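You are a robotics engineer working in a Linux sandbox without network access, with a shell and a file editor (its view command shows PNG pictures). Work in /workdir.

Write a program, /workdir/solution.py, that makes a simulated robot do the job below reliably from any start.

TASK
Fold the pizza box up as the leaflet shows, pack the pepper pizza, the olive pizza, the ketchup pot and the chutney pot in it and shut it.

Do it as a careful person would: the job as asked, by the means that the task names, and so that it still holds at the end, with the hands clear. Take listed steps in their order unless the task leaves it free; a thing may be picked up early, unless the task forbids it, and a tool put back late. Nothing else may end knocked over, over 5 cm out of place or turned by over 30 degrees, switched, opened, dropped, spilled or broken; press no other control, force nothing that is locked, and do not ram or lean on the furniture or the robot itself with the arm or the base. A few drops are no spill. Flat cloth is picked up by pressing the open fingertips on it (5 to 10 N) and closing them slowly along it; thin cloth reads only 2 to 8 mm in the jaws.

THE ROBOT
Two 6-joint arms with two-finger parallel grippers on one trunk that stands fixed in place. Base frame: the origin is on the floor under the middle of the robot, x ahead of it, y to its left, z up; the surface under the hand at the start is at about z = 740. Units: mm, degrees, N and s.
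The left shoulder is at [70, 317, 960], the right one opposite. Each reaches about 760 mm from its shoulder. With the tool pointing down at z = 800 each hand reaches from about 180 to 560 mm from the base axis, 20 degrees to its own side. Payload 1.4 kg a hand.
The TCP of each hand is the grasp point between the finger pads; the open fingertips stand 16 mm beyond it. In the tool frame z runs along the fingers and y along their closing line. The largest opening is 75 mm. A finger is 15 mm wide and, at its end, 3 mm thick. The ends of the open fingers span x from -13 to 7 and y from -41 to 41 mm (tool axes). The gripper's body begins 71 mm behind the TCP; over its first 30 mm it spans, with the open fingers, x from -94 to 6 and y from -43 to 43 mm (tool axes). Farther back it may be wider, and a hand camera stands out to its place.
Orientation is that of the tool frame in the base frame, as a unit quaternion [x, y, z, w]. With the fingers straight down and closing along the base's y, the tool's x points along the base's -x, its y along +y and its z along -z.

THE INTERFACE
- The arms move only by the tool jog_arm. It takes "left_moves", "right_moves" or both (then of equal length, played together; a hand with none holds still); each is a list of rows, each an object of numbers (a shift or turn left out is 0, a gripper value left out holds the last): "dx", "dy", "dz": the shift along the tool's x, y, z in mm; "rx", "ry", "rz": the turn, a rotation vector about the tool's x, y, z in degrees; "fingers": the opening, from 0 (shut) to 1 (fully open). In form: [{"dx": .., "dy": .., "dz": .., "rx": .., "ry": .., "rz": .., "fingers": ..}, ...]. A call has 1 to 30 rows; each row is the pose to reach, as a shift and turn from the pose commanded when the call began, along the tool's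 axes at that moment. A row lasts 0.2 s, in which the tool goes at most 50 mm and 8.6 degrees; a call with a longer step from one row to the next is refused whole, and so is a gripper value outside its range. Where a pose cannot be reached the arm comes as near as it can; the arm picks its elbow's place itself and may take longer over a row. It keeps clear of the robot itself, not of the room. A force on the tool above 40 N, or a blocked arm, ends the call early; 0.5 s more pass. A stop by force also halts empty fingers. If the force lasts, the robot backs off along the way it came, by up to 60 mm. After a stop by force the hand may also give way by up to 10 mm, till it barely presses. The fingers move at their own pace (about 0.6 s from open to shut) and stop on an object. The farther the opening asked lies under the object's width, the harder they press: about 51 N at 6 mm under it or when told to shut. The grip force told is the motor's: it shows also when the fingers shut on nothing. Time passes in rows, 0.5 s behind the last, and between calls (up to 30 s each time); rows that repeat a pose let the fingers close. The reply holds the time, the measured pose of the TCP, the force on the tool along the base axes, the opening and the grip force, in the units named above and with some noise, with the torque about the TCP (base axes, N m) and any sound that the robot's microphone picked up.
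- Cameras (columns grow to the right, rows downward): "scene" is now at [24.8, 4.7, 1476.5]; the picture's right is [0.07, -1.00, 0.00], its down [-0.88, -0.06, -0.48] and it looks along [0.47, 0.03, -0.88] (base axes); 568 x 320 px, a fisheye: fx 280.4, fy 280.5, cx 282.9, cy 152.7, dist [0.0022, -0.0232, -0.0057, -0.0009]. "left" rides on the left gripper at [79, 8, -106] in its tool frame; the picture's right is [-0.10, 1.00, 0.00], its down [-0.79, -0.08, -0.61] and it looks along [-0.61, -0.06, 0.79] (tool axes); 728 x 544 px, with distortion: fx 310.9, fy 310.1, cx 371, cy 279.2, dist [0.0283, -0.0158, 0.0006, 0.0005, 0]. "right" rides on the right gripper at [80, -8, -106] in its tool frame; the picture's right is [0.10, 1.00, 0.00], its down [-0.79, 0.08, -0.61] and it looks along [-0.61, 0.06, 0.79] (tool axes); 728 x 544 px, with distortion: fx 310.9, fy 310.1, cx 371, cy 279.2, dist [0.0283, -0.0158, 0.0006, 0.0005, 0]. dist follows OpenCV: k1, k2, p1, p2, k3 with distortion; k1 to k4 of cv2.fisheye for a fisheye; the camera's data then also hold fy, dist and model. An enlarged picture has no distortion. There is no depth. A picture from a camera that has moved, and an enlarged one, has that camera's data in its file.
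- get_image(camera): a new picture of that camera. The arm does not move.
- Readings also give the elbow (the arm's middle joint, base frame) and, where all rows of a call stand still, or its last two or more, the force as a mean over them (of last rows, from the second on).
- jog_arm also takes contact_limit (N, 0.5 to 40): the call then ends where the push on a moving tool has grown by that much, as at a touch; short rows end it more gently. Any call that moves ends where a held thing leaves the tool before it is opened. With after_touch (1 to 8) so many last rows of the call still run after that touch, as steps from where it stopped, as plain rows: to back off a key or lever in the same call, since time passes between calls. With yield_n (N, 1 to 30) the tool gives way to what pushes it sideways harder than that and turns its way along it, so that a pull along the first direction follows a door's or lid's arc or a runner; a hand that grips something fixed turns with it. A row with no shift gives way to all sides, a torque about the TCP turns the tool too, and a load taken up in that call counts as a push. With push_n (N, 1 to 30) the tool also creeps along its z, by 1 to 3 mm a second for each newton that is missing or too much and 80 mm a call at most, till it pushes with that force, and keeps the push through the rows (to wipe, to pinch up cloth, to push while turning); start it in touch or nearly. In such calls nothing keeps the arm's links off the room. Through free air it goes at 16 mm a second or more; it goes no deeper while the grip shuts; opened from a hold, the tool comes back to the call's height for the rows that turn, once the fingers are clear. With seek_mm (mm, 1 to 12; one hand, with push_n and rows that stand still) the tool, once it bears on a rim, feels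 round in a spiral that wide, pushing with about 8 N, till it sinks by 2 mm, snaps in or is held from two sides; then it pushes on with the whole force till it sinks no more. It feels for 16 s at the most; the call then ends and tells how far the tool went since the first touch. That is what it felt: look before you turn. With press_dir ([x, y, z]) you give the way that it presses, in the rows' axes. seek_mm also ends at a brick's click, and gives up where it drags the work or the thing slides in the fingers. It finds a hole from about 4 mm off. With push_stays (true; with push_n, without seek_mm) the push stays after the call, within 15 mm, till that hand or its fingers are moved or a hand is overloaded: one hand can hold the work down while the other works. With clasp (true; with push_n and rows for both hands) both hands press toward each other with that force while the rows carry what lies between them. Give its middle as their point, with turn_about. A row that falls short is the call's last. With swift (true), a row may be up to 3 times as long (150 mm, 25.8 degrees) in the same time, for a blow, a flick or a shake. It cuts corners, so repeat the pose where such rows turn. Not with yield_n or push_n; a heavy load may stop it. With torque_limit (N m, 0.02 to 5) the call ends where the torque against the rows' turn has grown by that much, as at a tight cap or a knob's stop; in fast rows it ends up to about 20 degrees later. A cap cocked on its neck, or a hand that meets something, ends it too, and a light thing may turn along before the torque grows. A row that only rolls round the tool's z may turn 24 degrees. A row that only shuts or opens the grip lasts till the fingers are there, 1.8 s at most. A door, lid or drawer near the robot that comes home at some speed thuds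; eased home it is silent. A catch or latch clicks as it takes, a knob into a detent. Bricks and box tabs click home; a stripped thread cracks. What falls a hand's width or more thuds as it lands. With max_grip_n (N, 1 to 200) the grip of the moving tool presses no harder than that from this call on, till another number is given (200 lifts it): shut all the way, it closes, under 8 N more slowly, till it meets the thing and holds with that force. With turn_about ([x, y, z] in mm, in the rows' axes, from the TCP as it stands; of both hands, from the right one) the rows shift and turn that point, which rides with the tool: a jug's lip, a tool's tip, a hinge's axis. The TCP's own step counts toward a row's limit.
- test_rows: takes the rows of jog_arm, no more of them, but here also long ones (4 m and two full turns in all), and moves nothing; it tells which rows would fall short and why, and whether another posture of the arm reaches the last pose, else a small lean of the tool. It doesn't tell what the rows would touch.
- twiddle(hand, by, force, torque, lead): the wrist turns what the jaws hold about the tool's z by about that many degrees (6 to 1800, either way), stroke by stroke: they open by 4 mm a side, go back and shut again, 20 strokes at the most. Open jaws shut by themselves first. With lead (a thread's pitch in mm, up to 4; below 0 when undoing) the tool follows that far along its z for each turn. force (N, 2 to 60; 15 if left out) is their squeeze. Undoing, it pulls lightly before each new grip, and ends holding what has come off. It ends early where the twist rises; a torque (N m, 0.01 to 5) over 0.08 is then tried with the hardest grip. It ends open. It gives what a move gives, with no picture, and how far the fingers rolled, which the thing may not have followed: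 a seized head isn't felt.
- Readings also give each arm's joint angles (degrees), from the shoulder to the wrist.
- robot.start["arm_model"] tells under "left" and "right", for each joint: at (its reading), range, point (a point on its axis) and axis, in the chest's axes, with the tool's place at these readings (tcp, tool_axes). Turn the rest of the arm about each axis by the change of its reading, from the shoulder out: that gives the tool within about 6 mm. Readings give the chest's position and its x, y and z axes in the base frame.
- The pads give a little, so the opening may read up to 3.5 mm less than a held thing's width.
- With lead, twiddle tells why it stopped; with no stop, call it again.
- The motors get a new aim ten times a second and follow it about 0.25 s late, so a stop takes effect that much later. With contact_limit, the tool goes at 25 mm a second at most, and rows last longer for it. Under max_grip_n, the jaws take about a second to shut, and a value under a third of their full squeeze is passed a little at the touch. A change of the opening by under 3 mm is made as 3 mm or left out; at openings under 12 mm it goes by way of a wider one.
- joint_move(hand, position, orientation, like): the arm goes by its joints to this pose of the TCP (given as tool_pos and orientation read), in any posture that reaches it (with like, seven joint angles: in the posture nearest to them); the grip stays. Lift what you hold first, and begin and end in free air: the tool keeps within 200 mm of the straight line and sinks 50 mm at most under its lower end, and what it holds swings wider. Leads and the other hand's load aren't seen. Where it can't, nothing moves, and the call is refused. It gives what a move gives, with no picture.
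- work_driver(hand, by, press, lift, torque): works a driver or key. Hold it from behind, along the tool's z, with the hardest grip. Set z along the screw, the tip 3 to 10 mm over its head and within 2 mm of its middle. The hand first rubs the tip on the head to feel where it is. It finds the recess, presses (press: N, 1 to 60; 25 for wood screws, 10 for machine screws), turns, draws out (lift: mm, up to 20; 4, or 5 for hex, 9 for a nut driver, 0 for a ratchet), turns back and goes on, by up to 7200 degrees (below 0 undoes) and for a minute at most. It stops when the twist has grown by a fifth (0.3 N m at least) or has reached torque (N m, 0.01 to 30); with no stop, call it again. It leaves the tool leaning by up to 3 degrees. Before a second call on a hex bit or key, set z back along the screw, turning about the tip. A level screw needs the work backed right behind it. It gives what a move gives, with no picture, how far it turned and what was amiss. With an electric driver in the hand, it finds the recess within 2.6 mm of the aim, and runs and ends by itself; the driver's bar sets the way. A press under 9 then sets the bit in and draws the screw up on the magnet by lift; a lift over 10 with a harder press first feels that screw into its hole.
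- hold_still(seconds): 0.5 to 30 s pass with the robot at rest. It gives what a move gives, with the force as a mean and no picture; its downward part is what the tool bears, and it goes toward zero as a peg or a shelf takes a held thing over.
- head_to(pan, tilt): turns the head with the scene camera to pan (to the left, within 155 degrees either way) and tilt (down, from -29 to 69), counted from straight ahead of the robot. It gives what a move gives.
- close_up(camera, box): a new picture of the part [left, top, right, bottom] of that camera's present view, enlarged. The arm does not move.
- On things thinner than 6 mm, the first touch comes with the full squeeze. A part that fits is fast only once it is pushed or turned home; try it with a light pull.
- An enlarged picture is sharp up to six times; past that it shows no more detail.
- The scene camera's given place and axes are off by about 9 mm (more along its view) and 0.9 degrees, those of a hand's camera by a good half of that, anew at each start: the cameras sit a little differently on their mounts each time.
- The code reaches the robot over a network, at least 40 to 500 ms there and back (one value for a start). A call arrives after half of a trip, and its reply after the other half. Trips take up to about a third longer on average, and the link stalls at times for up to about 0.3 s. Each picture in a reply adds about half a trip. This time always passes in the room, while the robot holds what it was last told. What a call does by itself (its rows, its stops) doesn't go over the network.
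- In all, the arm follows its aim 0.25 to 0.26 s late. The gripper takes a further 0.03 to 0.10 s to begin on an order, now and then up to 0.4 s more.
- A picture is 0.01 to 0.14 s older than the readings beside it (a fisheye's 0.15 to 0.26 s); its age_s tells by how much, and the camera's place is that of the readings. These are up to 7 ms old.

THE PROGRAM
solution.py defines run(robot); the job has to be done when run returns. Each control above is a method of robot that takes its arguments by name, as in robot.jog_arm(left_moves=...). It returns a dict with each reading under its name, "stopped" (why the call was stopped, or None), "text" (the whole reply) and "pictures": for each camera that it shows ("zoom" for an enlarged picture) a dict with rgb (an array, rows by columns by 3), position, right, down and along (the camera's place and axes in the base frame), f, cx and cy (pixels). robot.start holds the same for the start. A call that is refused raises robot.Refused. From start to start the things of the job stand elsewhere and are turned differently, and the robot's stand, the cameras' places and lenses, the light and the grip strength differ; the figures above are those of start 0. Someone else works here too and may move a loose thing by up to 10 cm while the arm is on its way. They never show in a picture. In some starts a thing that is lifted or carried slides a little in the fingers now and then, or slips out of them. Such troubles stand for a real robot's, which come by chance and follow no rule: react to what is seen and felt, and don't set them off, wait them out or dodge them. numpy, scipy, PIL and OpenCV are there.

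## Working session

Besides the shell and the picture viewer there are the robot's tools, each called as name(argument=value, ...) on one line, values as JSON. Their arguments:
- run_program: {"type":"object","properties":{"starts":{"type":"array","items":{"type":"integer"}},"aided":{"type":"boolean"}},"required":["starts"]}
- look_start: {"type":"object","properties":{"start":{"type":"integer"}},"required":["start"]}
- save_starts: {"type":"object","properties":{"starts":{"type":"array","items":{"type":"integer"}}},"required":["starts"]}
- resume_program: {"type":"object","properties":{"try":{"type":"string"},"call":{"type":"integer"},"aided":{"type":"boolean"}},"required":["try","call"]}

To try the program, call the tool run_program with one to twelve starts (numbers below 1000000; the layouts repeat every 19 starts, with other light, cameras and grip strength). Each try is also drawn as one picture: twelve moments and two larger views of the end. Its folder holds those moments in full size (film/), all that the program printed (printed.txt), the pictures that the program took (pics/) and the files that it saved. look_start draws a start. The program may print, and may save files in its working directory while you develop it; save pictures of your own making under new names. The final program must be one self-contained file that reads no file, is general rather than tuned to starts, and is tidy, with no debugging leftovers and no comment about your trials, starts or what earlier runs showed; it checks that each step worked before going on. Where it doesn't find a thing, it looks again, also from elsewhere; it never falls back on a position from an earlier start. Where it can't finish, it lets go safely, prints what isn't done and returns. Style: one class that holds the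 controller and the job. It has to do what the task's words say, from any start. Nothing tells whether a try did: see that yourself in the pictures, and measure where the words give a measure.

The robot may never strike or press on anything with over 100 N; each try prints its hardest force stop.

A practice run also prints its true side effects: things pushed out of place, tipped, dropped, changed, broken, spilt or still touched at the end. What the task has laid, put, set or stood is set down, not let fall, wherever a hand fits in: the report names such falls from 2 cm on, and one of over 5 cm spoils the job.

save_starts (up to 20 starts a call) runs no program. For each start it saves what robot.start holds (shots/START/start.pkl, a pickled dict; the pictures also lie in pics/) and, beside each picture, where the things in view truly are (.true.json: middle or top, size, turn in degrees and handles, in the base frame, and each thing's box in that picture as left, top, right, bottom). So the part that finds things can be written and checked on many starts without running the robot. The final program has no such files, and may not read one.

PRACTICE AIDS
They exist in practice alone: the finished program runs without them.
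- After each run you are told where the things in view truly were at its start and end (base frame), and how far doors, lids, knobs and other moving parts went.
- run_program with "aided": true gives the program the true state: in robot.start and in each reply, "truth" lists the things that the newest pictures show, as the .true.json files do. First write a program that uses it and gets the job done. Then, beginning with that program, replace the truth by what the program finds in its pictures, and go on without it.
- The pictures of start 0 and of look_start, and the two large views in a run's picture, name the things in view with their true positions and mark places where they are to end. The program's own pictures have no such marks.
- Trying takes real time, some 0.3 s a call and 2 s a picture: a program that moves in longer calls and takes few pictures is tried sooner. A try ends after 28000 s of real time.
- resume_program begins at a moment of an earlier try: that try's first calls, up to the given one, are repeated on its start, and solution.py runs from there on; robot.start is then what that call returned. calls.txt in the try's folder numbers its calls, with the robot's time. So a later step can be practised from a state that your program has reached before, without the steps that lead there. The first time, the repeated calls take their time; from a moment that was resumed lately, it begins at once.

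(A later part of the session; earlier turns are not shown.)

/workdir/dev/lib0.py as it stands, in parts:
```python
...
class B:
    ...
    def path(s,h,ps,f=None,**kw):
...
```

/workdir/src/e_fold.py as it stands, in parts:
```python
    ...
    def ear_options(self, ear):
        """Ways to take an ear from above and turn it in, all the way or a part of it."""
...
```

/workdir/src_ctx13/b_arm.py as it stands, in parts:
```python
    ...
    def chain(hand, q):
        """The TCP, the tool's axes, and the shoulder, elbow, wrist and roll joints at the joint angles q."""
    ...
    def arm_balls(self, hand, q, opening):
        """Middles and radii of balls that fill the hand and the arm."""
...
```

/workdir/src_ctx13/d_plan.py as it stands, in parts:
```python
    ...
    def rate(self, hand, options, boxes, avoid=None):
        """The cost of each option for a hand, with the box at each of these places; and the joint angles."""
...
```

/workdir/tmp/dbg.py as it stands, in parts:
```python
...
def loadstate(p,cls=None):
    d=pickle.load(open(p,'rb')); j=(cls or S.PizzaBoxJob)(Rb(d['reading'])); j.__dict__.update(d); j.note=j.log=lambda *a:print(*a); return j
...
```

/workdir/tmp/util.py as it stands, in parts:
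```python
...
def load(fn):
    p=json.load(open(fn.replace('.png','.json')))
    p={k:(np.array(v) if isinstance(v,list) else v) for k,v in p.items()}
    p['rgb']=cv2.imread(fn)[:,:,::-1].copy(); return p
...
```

```bash
cd /workdir; python tmp/sk.py 080 side; echo; python tmp/sk.py 080 wing; echo; python tmp/sk.py 080 flap
```

```text
start19  | LS l0: 0>/0 0>/0 0>/0 0>/0 0>/0 0>/0 0>/16 =0 | LS l0: 0>/0 0>/2 2>/2 2>/2 2>/2 2>/17s9 3>/18s9 5>/32 =12 | LS l0: 12>/54 25>/68 31>/87s19 45>/134 69>P137/137s16 =70 | LS l13: 70>P137/137s9 72>P135/138 76>P137/137 76>P137/137 80>P140/140 83>P138/138 =82 | RS r0: 0>/0 0>/0 0>/0 =0 | RS r0: =0 | RS r0: 0>/44 17>/50 23>/64 29>/82s13 41>/128 66>P134/134 63>P135/135 68>P130/135 =72 | RS l-13: 72>P140/140s17 74>P137/138 76>P128/136 =77 | RS l-13: 77>P141/141s15 76>P137/137 75>P129/137 78>P139/139 =76
start20  | LS r0: 0>/27 10>/46s10 20>/58 27>/68 32>/127 =67 | LS r0: 85~65>P137/139s24 69>P140/140s16 =71 | LS r0: 71>P140/140s16 76>P137/139 75>P140/140 =74 | LS r0: 85>P143/151s13 83>P145/148 =82 | RS r0: 0>/17 6>/16 7>/25 8>/26 12>/49 21>/58 26>/67s10 34>/128 =67 | RS r0: 67>P132/135s10 65>P137/137s10 69>P135/137s10 67>P137/137s9 =70 | RS r0: 70>P135/135 70>P131/136s11 73>P125/136 74>P135/136 72>P134/136s12 =73 | RS r-13: 73>P136/136 71>P132/136 73>P134/137s9 76>P132/137 =74 | RS r13: 74>P128/135 75>P136/136 73>P134/137 76>P133/136 75>P128/139 =76
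start21  | RS r13: 0>/40 17>/61 29>/66 32>/134 71>P135/135s9 67>P136/136s9 70>P136/136 =69 | LS r0: 0>/16 7>/34s16 12>/46s11 =20 | LS r0: 20>/57 26>/58 28>/73s23 =38 | LS r0: 38>/135s13 72>P128/134s28 =69 | LS r0: =77 | LS r0: 77>P136/136s16 70>P138/138s20 =73 | LS r0: 85>P138/138s17 71>P136/139s21 =75 | LS r0: 86>P140/140s21 75>P136/136s20 =76 | RS r0: 69>P124/134s13 70>P136/136s13 72>P135/135s11 =70 | RS r13: 70>P127/135 71>P127/135s10 71>P132/135 72>P136/136s11 =72 | RS l-26: 72>P136/138s13 74>/135! =82
start24  | RS r0: 0>/16 0>/0 0>/46 20>/56 25~33>/68! =32 | RS r0: 32>/130 67~59>/135 74~67>P133/134 68>P135/135 74>P137/137 73>P135/135 74>P138/138 74>P139/139s12 =73 | RS r0: 73>P139/139s9 75>P135/137 76>P134/138 77>P137/137 74>P138/138 76>P137/137 77>P133/138 =77 | RS r0: 77>P136/140 77>P135/137 74>P138/138 77>P136/136 74>P139/141 =79 | RS r0: 79>P135/137 76>P138/141 =78 | LS r0: 0>/29 16>/55 25>/68 31>/105 52>/133 73>P141/143 86>P139/143 77>P142/142 =78 | LS r0: 78>P141/144s11 77>P141/143 =76 | LS r0: 76>P142/144 78>P141/143 =78 | LS r0: 78>P141/146 82>P143/146 =80
start26  | RS r0: 0>/0 0>/0s10 0>/18 6>/43 18>/55 25>/66 31>/127 66~57>/133 =74 | RS r0: 84~74>P134/134 65>P136/136s13 70>P133/135s11 =73 | LS r0: 0>/28s10 13>/49 21>/61 28>/56 28>/74s27 =38 | LS r0: 38>/130 68>P137/139s15 72>P136/138s13 =74 | RS r0: 73>P138/138s10 73>P135/136 69>P138/138s11 72>P137/137s12 =72 | LS r0: =74 | LS r0: =74 | LS r0: =74 | RS r0: 72>P136/136 71>P134/136s12 75>P137/137 72>P136/136s10 =74 | RS r-13: 74>P135/135 71>P137/137s14 73>P136/136 71>P136/136s13 =74 | RS r13: 74>P135/138 75>P136/138s11 76>P133/137 75>/116! =82 | LS r0: =74
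start28  | LS r0: 0>/29 8>/32s9 11>/35 13>/47 =20 | LS r0: 20>/61 27>/63 30>/125 65>P139/139s19 72>P138/138s9 =68 | LS r0: 68>P136/136 71>P137/137 72>P139/139 74>P138/138 =75 | LS r13: 75>P130/137 81>P138/138 78>P136/136 =78 | LS r13: =78 | RS r0: 0>/0 0>/0 0>/17 3>/3 3>/18 11>/30 13>/42 18>/55 =25 | RS r0: 25>/63 30>/128 68>P130/132s10 67>P134/134 72>P129/137 75>P139/139 =75 | RS r0: 75>P134/137 76>P125/134 =77 | RS r0: 77>P135/138 76>P138/138s9 74>P135/137 =76
start29  | LS r0: 0>/16 4>/4 4>/33s16 13>/44s15 =18 | LS r0: 18>/62 29>/68 33>/130 68>P138/138s16 67>P140/140s14 =77 | RS r0: 0>/0 0>/0 0>/30 12>/51 23>/62 28>/78s11 40>/127 68>P136/136s9 =64 | RS r0: 64>P136/136s10 67>P134/135s18 70>P135/137 =71 | RS r0: 71>P136/136s10 70>P134/136s14 73>P136/136 70>P135/135s9 =71 | RS r13: 71>P137/139s9 72>P137/137s14 75>P134/134 =74 | RS r13: 74>P138/140s9 73>P139/139s11 =75 | RS r0: 84>P136/136 70>P135/137s11 74>P136/136s9 72>P135/135s13 =73 | RS r-13: 73>P136/136 72>P135/136s19 77>P136/136 74>P130/134s12 =75 | LS r0: =81
start30  | LS r0: 0>/16 2>/19 3>/31 13>/54 23>/67 31>/135 68>P137/137s11 66>P138/138s12 =70 | LS r0: 70>P138/138s13 73>P138/138s11 75>P137/139s10 =74 | LS r0: 74>P137/137 76>P139/139s10 76>P137/137 77>P137/137 =77 | LS l0: 77>P139/139s14 83>/140! =84 | RS r0: 0>/28 11>/50 21>/63 29>/129 68>P137/137 66>P138/138s9 72>P140/140s10 =73 | RS r0: 73>P140/140s11 74>P135/135 75>P138/138s9 =72 | RS r0: 72>P140/140s12 77>P137/137 75>P135/137 78>P137/137s10 =76 | RS r0: 76>P135/139 78>P138/140s14 =76 | RS r0: 76>P139/139 78>P135/135 =77
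start31  | RS r0: 0>/43 18>/61 29>/70 33>/135 70>P139/139s10 71>P136/138! =82 | RS r0: 82>P132/140 75>P141/143 79>P142/142 =79 | RS r0: 79>P137/140 77>P138/142 =79 | RS r0: 79>P145/159 =95 | LS r0: 0>/43 19>/63 30>/70 34>/115s16 62>P130/136s11 62>P137/137s11 =68 | LS r0: 68>P137/137s14 71>P137/140s14 =75 | LS r0: 75>P138/138 74>P138/138 74>P139/139s12 75>P138/138s12 =75 | LS r0: 75>P142/142s11 78>P139/141 76>P139/139 =77 | LS r0: 77>P140/143s12 82>P141/143 79>P137/139 =78
start33  | LS r0: 0>/14 0>/0 0>/15 0>/0 0>/16 5>/15s12 =6 | LS r0: 6>/6 6>/39s17 16>/53s10 =24 | LS r0: 24>/68 32>/128s13 68>P138/138s19 =71 | LS r0: =79 | RS r0: 0>/46 20>/64 29>/66 31>/131 66>P132/132s13 62>P128/134 64>P134/134 66>P134/134 =68 | RS r13: 68>P136/136 67>P135/135 71>P135/135s15 =68 | RS r13: 68>P137/137s15 74>P128/136s12 72>/113! =81
start36  | LS r0: 0>/0 0>/0 0>/0 0>/3 3>/28s16 8>/42s13 18>/48s11 =22 | RS r0: 0>/0 0>/0 0>/15 =4 | RS r0: 4>/47 20>/58 26>/59 28~35>/79s13 38~48>/127 65>P130/134s16 63>P128/131s11 =69 | LS r0: 22>/61 28>/69s20 36>/68s16 =37 | RS r0: 83>P131/136s15 68>P135/135s12 =69 | LS r0: 36>/135 70>P138/138s16 71>P140/140s21 =73 | LS r0: 73>P140/140s15 76>P140/140s17 =73 | LS r0: 73>P138/140s14 81>P137/140s13 =74 | LS r0: =84 | RS r0: 69>P135/135 69>P135/135 73>P132/136s13 72>P135/135 69>P136/136 70>P135/135 =73 | RS r0: 73>P135/135 69>P134/134s12 70>P135/135 69>P133/133s14 =71 | RS r0: 71>P135/135 70>P130/133s12 73>P135/135 73>P134/134 72>P135/135s14 =74 | RS r13: 74>P135/135 73>P133/135 75>P131/135 74>P133/135 73>P136/136 =73
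start37  | RS r0: 0>/0 0>/14 0>/0 0>/0 0>/30 12>/41 16>/54 26>/63 =29 | RS r0: 29>/71s13 38>/127 64>P133/136 71>P135/138 71>P138/138s10 =71 | RS r0: 71>P138/138 72>P138/138 76>P138/138 75>P135/138! =82 | LS r-13: 0>/0 0>/0 0>/0 0>/0s14 0>/0 0>/0s22 =0 | LS r0: 0>/0s18 0>/16 2>/17 3>/19 4>/4 4>/4 =5 | LS r0: 5>/33s10 14>/53 23>/70 33>/136 70>P137/138s9 =74 | LS r0: 74>P139/139 75>P141/143s10 79>P139/142 78>P142/142 =79

start19 
start20  | LW r0: 0>/0 0>/0 0>/16 1>/1 1>/28 8>/8 8>/38 16>/49 =22 | LW r0: 22>/62 28>/64 31>/132 67>P150/172 =98 | RW r0: 0>/26 10>/53 24>/57 27>/80 40>/133 67>P150/171 =97
start21 
start24 
start26 
start28 
start29 
start30 
start31  | LW r0: 0>/28 11>/53 25~18>/66 32>/68 34>/134 69>P139/156 90>P144/172 =98 | RW r0: 0>/0 0>/0s10 0>/41 16>/58 28>/64 30>/133 71>P150/172 =98
start33 
start36 
start37 

start19 
start20  | F r0: 0>/29 13>/50 22>/67 30>/109 =55
start21 
start24 
start26 
start28 
start29 
start30 
start31  | F r13: 0>/16 6>/51 23>/66 30>/69 33>/110 =55
start33 
start36 
start37 
```

```bash
cd /workdir; tmp/g 080_start26 781 812 . 330 | head -36; grep -n "" runs/080_start26/calls.txt | sed -n 790,794p | cut -c1-300
```

```text
781 fit 69 scene 11.0 [0.5 0.8 0.1 0 ] {} {} 87
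781 place turn in the left front ear 2.72 2.72 [379.5 -205.9 164.9] box [379.5 -205.9 164.9]
781 plan turn in the left front ear 2.72 r{'flip': 1, 'lean': 0, 'most': 145, 'askew': 24} l{'spot': [0.0, 60.0, 3.0]} box [379.5 -205.9 164.9]
784 fit 70 left 11.0 [1.6 -2.4 0.3 3.1] {} {} 83
788 hold l [-1.3 58.5 0.4] F [3.4 -3.9 23.4] w 0.0 g 43.8 RS=82 box[385 -209 165]
791 fit 71 right 11.0 [-0 3.7 0.4 0.6] {'LFE': 0} {} 80
792 STOPPED  2 (left hand): the force on the tool passed its limit a [([-11.7, 18.9, 3.4], ([-40.7, 81.8, 13.1]))]
792 KEY jog_arm right hand out of reach row 2 (row 2: the arm would meet the other arm; short by 12.0 mm and 4.0 degrees)
792 KEY jog_arm the left forearm leant on something, up to 65 N 
792 KEY jog_arm hardest press of base, trunk or arm so far 59 N
792 TROUBLE Trouble('the arm was stopped:  2 (left hand): the force on the tool passed its limit at 110 N (the readings are from after the stop) (forearm on the other arm)')
793 KEY jog_arm the left forearm leant on something, up to 34 N 
793 KEY jog_arm hardest press of base, trunk or arm so far 59 N
794 KEY joint_move hardest press of base, trunk or arm so far 59 N
795 KEY jog_arm hardest press of base, trunk or arm so far 59 N
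796 KEY jog_arm left hand out of reach row 2 (row 2: the arm would meet the other arm; short by 17.0 mm and 4.0 degrees)
796 KEY jog_arm hardest press of base, trunk or arm so far 59 N
797 KEY jog_arm hardest press of base, trunk or arm so far 59 N
798 KEY joint_move hardest press of base, trunk or arm so far 59 N
799 KEY jog_arm right hand out of reach row 2 (row 2: the arm would meet the other arm; short by 16.0 mm and 2.0 degrees)
799 KEY jog_arm hardest press of base, trunk or arm so far 59 N
800 KEY joint_move hardest press of base, trunk or arm so far 59 N
801 KEY jog_arm right hand out of reach row 1 (row 1: the arm would meet the other arm; short by 8.0 mm and 1.0 degrees)
801 KEY jog_arm hardest press of base, trunk or arm so far 59 N
802 KEY joint_move hardest press of base, trunk or arm so far 59 N
802 route cpu left 1.9 [-15.1 118 ] [63.9 83.1 23.4 40.7 116.9 104.4] [-75 0 95 85 90 0]
803 KEY jog_arm left hand out of reach row 2 (row 2: the arm would meet the other arm; short by 23.0 mm and 8.0 degrees)
803 KEY jog_arm hardest press of base, trunk or arm so far 59 N
804 KEY jog_arm left hand out of reach row 1 (row 1: the arm would meet the other arm; short by 22.0 mm and 7.0 degrees)
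804 KEY jog_arm hardest press of base, trunk or arm so far 59 N
805 KEY jog_arm left hand out of reach row 1 (row 1: the arm would meet the other arm; short by 23.0 mm and 7.0 degrees)
805 KEY jog_arm hardest press of base, trunk or arm so far 59 N
806 KEY jog_arm left hand out of reach row 1 (row 1: the arm would meet the other arm; short by 20.0 mm and 7.0 degrees)
806 KEY jog_arm hardest press of base, trunk or arm so far 59 N
807 KEY jog_arm left hand out of reach row 1 (row 1: the arm would meet the other arm; short by 21.0 mm and 7.0 degrees)
807 KEY jog_arm hardest press of base, trunk or arm so far 59 N
790:790 1472.2 s jog_arm
791:791 1472.4 s get_image
792:792 1474.2 s jog_arm
793:793 1476.1 s jog_arm
794:794 1477.0 s joint_move
```

```bash
cd /workdir; for r in 079 080; do for d in runs/${r}_start*; do echo -n "$(basename $d): "; grep -h -o -E "(other arm|robot's body|leant on something, up to [0-9]+ N)" $d/log.txt | sort | uniq -c | sort -rn | head -4 | tr '\n' ';'; echo; done; done; cat tmp/dbg.py
```

```text
079_start19: 
079_start20: 
079_start21: 
079_start22: 
079_start23: 
079_start25: 
079_start27:       4 leant on something, up to 5 N;      2 leant on something, up to 8 N;      2 leant on something, up to 13 N;      1 leant on something, up to 9 N;
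079_start30: 
079_start34: 
079_start36: 
080_start19: 
080_start20: 
080_start21: 
080_start24: 
080_start26:      43 other arm;      5 leant on something, up to 7 N;      5 leant on something, up to 22 N;      4 leant on something, up to 13 N;
080_start28: 
080_start29:      10 other arm;
080_start30:       5 robot's body;
080_start31: 
080_start33: 
080_start36: 
080_start37: 
import sys,pickle,numpy as np,cv2,os,io
sys.path.insert(0,'/workdir'); import solution as S
from util import sheet
from solution import *
class Rb:
    Refused=Exception
    def __init__(s,r): s.start=r
def loadstate(p,cls=None):
    d=pickle.load(open(p,'rb')); j=(cls or S.PizzaBoxJob)(Rb(d['reading'])); j.__dict__.update(d); j.note=j.log=lambda *a:print(*a); return j
def top(j,boxes=(),arms=(),k=.32):
    im=np.full((int(1150*k),int(1700*k),3),255,np.uint8)
    def px(P): P=np.asarray(P); return np.int32(np.stack([(850-P[...,1])*k,(1000-P[...,0])*k],-1))
    def line(P,c): cv2.polylines(im,[px(P)],True,c,1,cv2.LINE_AA)
    def rect(pose,h): o,a=j.box_frame(np.array(pose,float)); return o+np.c_[np.array(h)*[[1,1],[-1,1],[-1,-1],[1,-1]],[0]*4]@a.T
    line(rect(*j.table),(0,100,200)); line(rect((23,0,0),(144,395)),(0,0,0))
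    for n,p in j.things.items(): line(rect(p,np.array(SIZES[n.split()[-1]][:2])/2),(0,150,0))
    for n,(o,yaw,lo,hi,lean) in j.obstacles.items(): line(o+np.array([[lo[0],lo[1],0],[hi[0],lo[1],0],[hi[0],hi[1],0],[lo[0],hi[1],0]])@about(2,yaw).T,(255,0,255))
    for b,c in zip([j.box,*boxes],[(255,0,0),(0,0,255),(0,150,150)]*9):
        o,a=j.box_frame(np.array(b,float))
        for n,(ax,sh) in j.panel_frames(j.angles).items(): ol=np.array(PANELS[n][3]); line(o+(sh+np.c_[ol,[0]*len(ol)]@ax.T)@a.T,c)
    for h,q,w in arms:
        for m,r in zip(*j.arm_balls(h,q,w)): cv2.circle(im,tuple(px(m).tolist()),int(r*k),(90,90,90),1)
    return im
```

```bash
cd /workdir; ls runs/080_start26/film | head -20; python - <<'E'
import sys,pickle,numpy as np
sys.path.insert(0,'tmp'); from dbg import *
import glob
j=loadstate(glob.glob('runs/080_start26/state_781*')[0])
r=pickle.load(open(glob.glob('runs/080_start26/rec_0791*')[0],'rb'))
print(r['q'], j.offsets)
a=j.arm_balls('left',r['q']['left'],0); b=j.arm_balls('right',r['q']['right'],44)
d=np.linalg.norm(a[0][:,None]-b[0],axis=-1)-a[1][:,None]-b[1]; print(d.min(), np.unravel_index(d.argmin(),d.shape), d.shape)
print(j.chain('left',r['q']['left'])[2], j.chain('right',r['q']['right'])[2])
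j.angles=r['state']['angles']; j.box=r['state']['box']
o=[o for o in j.ear_options('left front ear') if (o['flip'],o['lean'],o['most'],o['askew'])==(1,0,145,24)]
c,q=j.rate('right',o,j.box[None]); print(q[0,0])
for qq in q[0,0]:
    b=j.arm_balls('right',qq,44); d=np.linalg.norm(a[0][:,None]-b[0],axis=-1)-a[1][:,None]-b[1]; print(d.min(), np.unravel_index(d.argmin(),d.shape))
im=top(j,[],[('left',r['q']['left'],0),('right',q[0,0,1],44)],k=.5); cv2.imwrite('tmp/t.png',im)
E
grep -n "other arm" runs/080_start29/log.txt | head -3 | cut -c1-200
```

```text
00_0s.png
01_52s.png
02_121s.png
03_178s.png
04_275s.png
05_429s.png
06_658s.png
07_864s.png
08_1066s.png
09_1252s.png
10_1547s.png
11_1906s.png
494:[848 1544s] KEY jog_arm left hand out of reach, approached as far as the arm can row 8 (row 8: the arm would meet the other arm; short by 12.0 mm and 0.0 degrees)
495:[849 1545s] KEY jog_arm left hand out of reach, approached as far as the arm can row 1 (row 1: the arm would meet the other arm; short by 32.0 mm and 1.0 degrees)
496:[850 1546s] KEY jog_arm left hand out of reach, approached as far as the arm can row 1 (row 1: the arm would meet the other arm; short by 32.0 mm and 1.0 degrees)Traceback (most recent call last):
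  File "<stdin>", line 4, in <module>
IndexError: list index out of range
```

View /workdir/runs/080_start26/film.png

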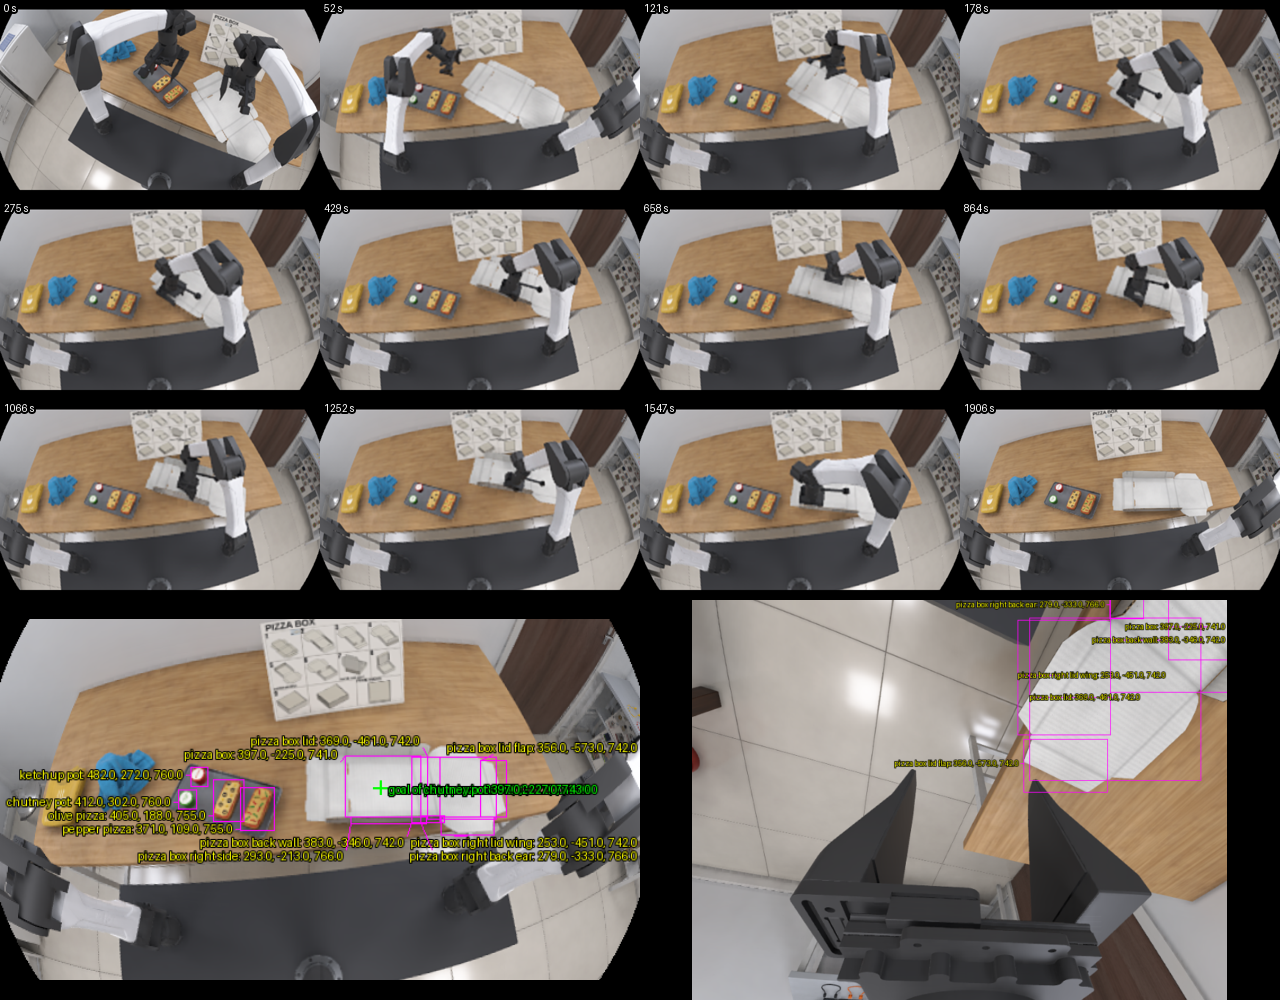

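```bash
cd /workdir; ls runs/080_start26/state* | tail -12 | tr '\n' ' '; cat > tmp/t1.py <<'E'
import sys,pickle,numpy as np
sys.path.insert(0,'tmp'); from dbg import *
import glob
j=loadstate(glob.glob('runs/080_start26/state_766*')[0])
r=pickle.load(open(glob.glob('runs/080_start26/rec_0791*')[0],'rb'))
print(r['q'], j.offsets)
a=j.arm_balls('left',r['q']['left'],0); b=j.arm_balls('right',r['q']['right'],44)
d=np.linalg.norm(a[0][:,None]-b[0],axis=-1)-a[1][:,None]-b[1]; print(d.min(), np.unravel_index(d.argmin(),d.shape), d.shape)
print(np.array(j.chain('left',r['q']['left'])[2]), np.array(j.chain('right',r['q']['right'])[2]))
j.angles=r['state']['angles']; j.box=r['state']['box']
o=[o for o in j.ear_options('left front ear') if (o['flip'],o['lean'],o['most'],o['askew'])==(1,0,145,24)]
c,q=j.rate('right',o,j.box[None]); print(q[0,0])
for qq in q[0,0]:
    b=j.arm_balls('right',qq,44); d=np.linalg.norm(a[0][:,None]-b[0],axis=-1)-a[1][:,None]-b[1]; print(d.min(), np.unravel_index(d.argmin(),d.shape))
im=top(j,[],[('left',r['q']['left'],0),('right',q[0,0,1],44)],k=.5); cv2.imwrite('tmp/t.png',im)
E
python tmp/t1.py; tmp/g 080_start29 835 850 . 250 | head -14
```

```text
runs/080_start26/state_522_fold_the_left_side.pkl runs/080_start26/state_605_fold_the_right_side.pkl runs/080_start26/state_692_fold_the_right_side.pkl runs/080_start26/state_766_fold_the_right_side.pkl runs/080_start26/state_819_turn_in_the_left_front_ear.pkl runs/080_start26/state_824_fold_the_left_side.pkl runs/080_start26/state_859_turn_in_the_left_front_ear.pkl runs/080_start26/state_883_turn_in_the_left_front_ear.pkl runs/080_start26/state_908_turn_in_the_left_front_ear.pkl runs/080_start26/state_932_turn_in_the_left_front_ear.pkl runs/080_start26/state_956_turn_in_the_left_front_ear.pkl runs/080_start26/state_987_turn_in_the_left_front_ear.pkl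 {'left': array([ 65.5 ,  80.38,  31.02,  45.17, 116.91, 104.8 ]), 'right': array([ 16.96,  59.98,  47.49,  75.7 ,  88.04, 100.52])} {'left': array([-0.36,  0.08,  0.42,  0.36, -1.55, -3.73]), 'right': array([-0.11,  0.39, -0.42,  1.59,  0.28, -0.52]), 'scene': array([ 0.,  0.,  0.,  0.,  0., -0.])}
29.332081691975446 (np.int64(26), np.int64(32)) (34, 34)
[[  68.29  281.8   960.  ]
 [ 176.22   44.94 1004.1 ]
 [ 279.92 -182.61  970.59]
 [ 292.08 -209.31  902.87]] [[  79.13 -294.17  960.  ]
 [ 297.77 -227.49 1092.09]
 [ 538.59 -154.04 1075.82]
 [ 534.69 -155.23 1002.13]]
[[ 17.06  59.85  47.84  75.7   87.89 101.04]
 [ 17.84  57.86  62.97  62.54  87.84 101.82]
 [ 17.85  58.46  61.84  63.07  87.84  70.79]
 [ 18.    58.96  60.89  63.52  87.83  39.88]
 [ 18.23  59.21  60.4   63.75  87.82   9.06]
 [ 18.48  59.13  60.53  63.69  87.8  -21.74]]
29.54822013765785 (np.int64(26), np.int64(32))
34.18531629094281 (np.int64(26), np.int64(32))
32.48325578473923 (np.int64(26), np.int64(32))
30.928165588293666 (np.int64(26), np.int64(32))
29.97906726202808 (np.int64(26), np.int64(32))
29.925925444174382 (np.int64(26), np.int64(32))
836 hold l [4.1 55.3 -2.9] F [1 -1.4 22.6] w 0.0 g 42.6 box[377 -220 162]
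838 fit 70 right 11.0 [4.4 3.4 0.4 -0 ] {'LFE': 0} {} 81
841 grip r [-85.5 -126.9 28.7] F [-10.7 -5.2 -0.3] w 2.3 g 30.3 LFE=25 box[377 -220 162]
842 ear 61 r [-68 -110.5 31.7] F [0.9 -0.2 -1.9] w 2.3 g 29.9 LS=83 LFE=60 box[377 -220 162]
843 ear 103 r [-63.3 -83.2 31.8] F [11.4 6.7 -3.5] w 2.3 g 30.4 LFE=102 box[377 -220 162]
844 ear 145 r [-77.1 -61.4 29.7] F [11.3 7.6 -3.4] w 2.5 g 30.9 LFE=140 box[377 -220 162]
847 rest r [-65.6 -92.4 84.3] F [-1.3 -0.2 -3.6] w 30.4 g 0.0 LFE=84 box[377 -220 162]
848 KEY jog_arm left hand out of reach row 8 (row 8: the arm would meet the other arm; short by 12.0 mm and 0.0 degrees)
849 KEY jog_arm left hand out of reach row 1 (row 1: the arm would meet the other arm; short by 32.0 mm and 1.0 degrees)
850 KEY jog_arm left hand out of reach row 1 (row 1: the arm would meet the other arm; short by 32.0 mm and 1.0 degrees)
```

```bash
cd /workdir; for s in 19 37 36 28 33 21 31 30; do echo "start $s"; grep -A1 -h "squeeze20" runs/080_start$s/log.txt | grep -v "^--" | head -16 | sed -E 's/^\[([0-9]+) [0-9]+s\]/\1/; s/ +/ /g; s/\[ /[/g; s/squeeze20 //; s/ box.*//' | paste - - | sed -E 's/ d[0-9]+ h[0-9]+ t-?[0-9]+//; s/\t[0-9]+ to [0-9]+ t-?[0-9]+ (w[0-9]+) . tip \[[^]]*\] F \[[^]]*\] lag \[[^]]*\]/ || \1/' | cut -c1-150; done
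```

```text
start 19
46 a-1 dip2 d19 h-1 t-2 w69 l tip [-96.4 -62.3 0. ] F [-0. -0.5 22.3] lag [-2.7 4.7 0.9] w 61.9 g 4.0 || w61 w 52.6 g 0.0
60 a1 dip4 w69 l tip [-99.5 -61.4 0.8] F [7.9 -3.1 23. ] lag [-3.4 4. 1.3] w 60.1 g 0.0 || w59 w 52.2 g 0.0
71 a3 dip1 w69 l tip [-91.7 -61.2 -0.3] F [-1.2 0.1 24.5] lag [-3.1 4.8 0.6] w 61.2 g 1.0 || w60 w 51.5 g 0.0
84 a2 dip5 w69 l tip [-98.2 -63.2 2.8] F [0.7 -0.4 18.9] lag [-3.8 4.8 2.3] w 60.1 g 0.0 || w59 w 52.6 g 0.0
93 a3 dip2 w69 l tip [-90.9 -62.1 0.5] F [-0.9 0.3 18.3] lag [-2.5 4.6 0.7] w 61.2 g 0.1 || w60 w 51.5 g 0.0
101 a2 dip4 w69 l tip [-92.8 -63.4 1.4] F [-0.1 -0.5 20.2] lag [-3. 4.6 0.9] w 60.5 g 0.1 || w60 w 52.9 g 0.0
113 a2 dip0 w69 l tip [-90.1 -61.7 0.4] F [0.4 -0.6 19.3] lag [-3.2 4.8 0.4] w 61.9 g 10.5 || w61 w 55.1 g 7.0 LS=16
129 a-0 dip6 d19 h-0 t-2 w69 l tip [-98. 31.1 3.7] F [0.1 2.3 23. ] lag [-8.1 -2.3 -1.6] w 60.8 g 0.0 || w60 w 53.6 g 0.0
start 37
50 a1 dip2 w69 r tip [93.2 -61.1 2.8] F [-4.2 6.5 19.7] lag [-5.2 -0.6 0.9] w 63.1 g 2.9 || w62 w 56.0 g 0.0
59 a3 dip4 w69 r tip [95.8 -58.3 2.5] F [-2.9 4.1 24.2] lag [-6.1 0.1 0.5] w 60.8 g 0.0 || w60 w 53.2 g 4.4 RS=14
72 a3 dip1 w69 r tip [92.6 -61.1 2.7] F [-3. 4.6 18.5] lag [-5.4 -1.3 0.3] w 61.6 g 4.4 || w61 w 53.6 g 0.1
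86 a4 dip5 w69 r tip [99.5 -60.7 3.9] F [-4.1 4.5 23.3] lag [-6.1 -0. 1.2] w 60.0 g 0.2 || w59 w 49.9 g 0.0
95 a5 dip2 w69 r tip [92.5 -59.1 2.5] F [-2.5 3.8 23.6] lag [-5.5 -0.9 0.4] w 62.6 g 2.4 || w61 w 58.2 g 16.0 RS=16
346 a-2 dip2 d19 h-2 t-2 w69 r tip [-93.8 61. 1.7] F [0.5 -1.9 20.3] lag [-0.6 2.3 -0.6] w 61.6 g 2.4	347 KEY jog_arm stops so far 1, the hardest at 4
359 a-1 dip4 d19 h-0 t-2 w69 r tip [-98.5 64.6 2.4] F [2.7 -3.6 19.6] lag [-1.8 1.2 -0.7] w 59.8 g 0.0	360 KEY jog_arm stops so far 1, the hardest at 
369 a1 dip1 w69 r tip [-87.5 64.1 1.7] F [-3.3 0.6 19.9] lag [-1. 2.5 0.1] w 64.2 g 13.2	370 KEY jog_arm stops so far 1, the hardest at 40 N
start 36
46 a-1 dip2 d19 h-1 t-2 w69 r tip [-94.4 59.6 1. ] F [8.4 0.6 22.6] lag [-5.9 -2.9 -0.4] w 60.8 g 0.7 || w60 w 52.4 g 0.1
58 a0 dip4 w69 r tip [-95.8 59.3 1.7] F [0.5 -0.6 21.8] lag [-4.8 -3.1 -0.7] w 63.1 g 0.0 || w62 w 53.2 g 0.0
70 a1 dip1 w69 r tip [-91. 57.6 1.2] F [-4.2 -2.5 21. ] lag [-5.5 -2.4 -0.5] w 62.3 g 0.6 || w61 w 54.7 g 0.1
83 a2 dip5 w69 r tip [-97.9 59.4 2.6] F [-0.4 -3.3 23.8] lag [-6.2 -3.3 -1.1] w 59.7 g 0.1 || w59 w 49.4 g 0.1 LS=3
97 a4 dip2 w69 r tip [-93.5 58. 1.1] F [-3.3 -2.4 22.4] lag [-4.4 -2.6 -0.5] w 61.2 g 1.2 || w60 w 54.0 g 7.7 LS=16
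149 a-1 dip2 d19 h-1 t-2 w69 r tip [95.3 29. 2.3] F [-0.2 -1.6 25.3] lag [-1.2 -4.1 0.6] w 61.9 g 0.1 || w61 w 52.8 g 0.1
163 a1 dip4 w69 r tip [99.6 31.3 2.9] F [-1.1 -0.7 24.3] lag [-2.3 -4. 1.3] w 60.8 g 0.2 || w60 w 50.9 g 0.1
173 a2 dip1 w69 r tip [95.9 32.1 1.5] F [0.3 -1.5 25.1] lag [-1.3 -4.8 0.1] w 61.2 g 3.8 || w60 w 54.3 g 7.7 RS=15
start 28
46 a-2 dip2 d19 h-2 t-2 w69 r tip [-90.7 29.7 0.1] F [-1.4 -3.3 25. ] lag [-6.6 -0.3 -0.6] w 62.2 g 7.7 || w62 w 61.0 g 16.9 LS=16
362 a1 dip2 w69 r tip [92.9 -60.5 2.7] F [-1.1 -2.4 23.8] lag [-5.3 -1.5 0.7] w 63.4 g 4.8 LS=83 || w63 w 55.2 g 0.1
374 a2 dip4 w69 r tip [98.1 -57.2 2.7] F [-1.5 1.1 21.9] lag [-5.7 -0.6 0.5] w 61.0 g 1.3 || w60 w 52.6 g 0.0
389 a3 dip1 w69 r tip [90.5 -59. 2.3] F [-1.8 1.9 23. ] lag [-4.6 -1.8 1. ] w 65.3 g 16.9 || w64 w 64.3 g 16.9 RS=17
start 33
45 a0 dip2 w69 r tip [-97.1 59.5 0.3] F [-3.6 -2.6 22.9] lag [-4.6 -3.9 -0.5] w 60.7 g 1.0 || w60 w 54.0 g 7.0 LS=14
59 a1 dip4 w69 r tip [-97.8 59.1 1.4] F [0.4 -0.8 22.9] lag [-4.9 -3.7 -0.8] w 60.7 g 0.0 || w60 w 52.9 g 0.0
73 a4 dip1 w69 r tip [-91.4 58.1 0.9] F [-2.9 -0.5 21.3] lag [-4.2 -3.2 -0.8] w 61.4 g 0.0 || w60 w 55.5 g 13.0 LS=15
88 a1 dip5 w69 r tip [-100.2 57.5 2.6] F [6. 0.6 24.6] lag [-5.9 -4. -1.5] w 59.9 g 0.0 || w59 w 51.4 g 0.2
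100 a4 dip2 w69 r tip [-95.2 58.3 0.6] F [0.8 -0.8 23.6] lag [-4.3 -3.9 -0.5] w 61.4 g 2.1 || w60 w 53.6 g 7.9 LS=16
278 a1 dip2 w69 r tip [87.7 58.5 -0.9] F [3.7 3. 22.4] lag [3.3 5.5 -0.8] w 67.3 g 19.2 LS=79 || w66 w 66.6 g 19.6 RS=16
start 21
64 a-2 dip2 d19 h-1 t-2 w69 r tip [92. 1.4 -2.4] F [0.2 0.7 21.4] lag [6.3 6.3 0.4] w 65.8 g 15.4 || w65 w 62.3 g 14.3 RS=15
194 a0 dip2 w69 r tip [-94.5 64.4 0.1] F [-4.2 1. 22.9] lag [-3.3 3.7 0.6] w 61.9 g 0.3 || w61 w 56.0 g 12.9 LS=16
start 31
45 a-0 dip2 d19 h-0 t-2 w69 r tip [93.4 -60.1 0.9] F [-0.5 -3.2 24.7] lag [-4.7 -1.9 0.3] w 62.6 g 11.3 || w62 w 60.1 g 16.3 RS=16
292 a-0 dip2 d19 h-0 t-2 w69 r tip [-92.4 -0.1 -0.7] F [-1.6 -3.2 24.1] lag [-6. 0.6 -0.6] w 61.9 g 4.5	293 KEY jog_arm stops so far 1, the hardest at
957 a1 dip2 w69 r tip [-44.7 314.8 1.8] F [-2.3 -0.8 24.7] lag [-8.7 3.5 -0.4] w 61.6 g 6.6	958 KEY jog_arm stops so far 1, the hardest at 40 N
1036 a-3 dip2 d27 h-2 t-2 w69 r tip [-80.9 251.1 0.6] F [-1.1 -1.3 24.7] lag [-6. -1.5 -0.5] w 60.5 g 3.6	1037 KEY jog_arm stops so far 1, the hardest
1175 a-2 dip2 d27 h-1 t-2 w69 r tip [89.8 256.3 0.8] F [1.2 -1.3 24.4] lag [-0.4 -4.4 0.1] w 60.8 g 0.1	1176 KEY jog_arm stops so far 1, the hardest a
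1188 a1 dip4 w69 r tip [83.8 255. 3.8] F [0.2 -1.6 24.8] lag [-0. -5.4 -0.8] w 61.9 g 0.1	1189 KEY jog_arm stops so far 1, the hardest at 40 N
1201 a2 dip1 w69 r tip [86. 255. -0.1] F [-1.3 -0.8 23.8] lag [0.4 -4.7 0.7] w 62.6 g 5.9	1202 KEY jog_arm stops so far 1, the hardest at 40 N
start 30
48 a-1 dip2 d19 h-1 t-2 w69 r tip [-92.1 31.1 0.5] F [0.5 1.8 22.5] lag [-5.8 1. -0.5] w 60.7 g 3.4 || w60 w 58.3 g 15.5 LS=16
61 a3 dip4 w69 r tip [-93.8 32.2 0.3] F [0.2 -2.3 24.3] lag [-5.6 -0.1 -0.9] w 61.0 g 1.8 || w60 w 56.4 g 10.6 LS=19
71 a3 dip1 w69 r tip [-85.4 31.8 0.3] F [-2.1 -2.6 23. ] lag [-6.3 1.2 -0.2] w 65.5 g 16.0 || w64 w 64.6 g 15.5 LS=19
387 a1 dip2 w69 r tip [94.3 -60.1 3. ] F [-2.5 5.7 20.8] lag [-5.3 -0.8 0.5] w 61.9 g 8.0 || w61 w 58.3 g 8.0 RS=16
```

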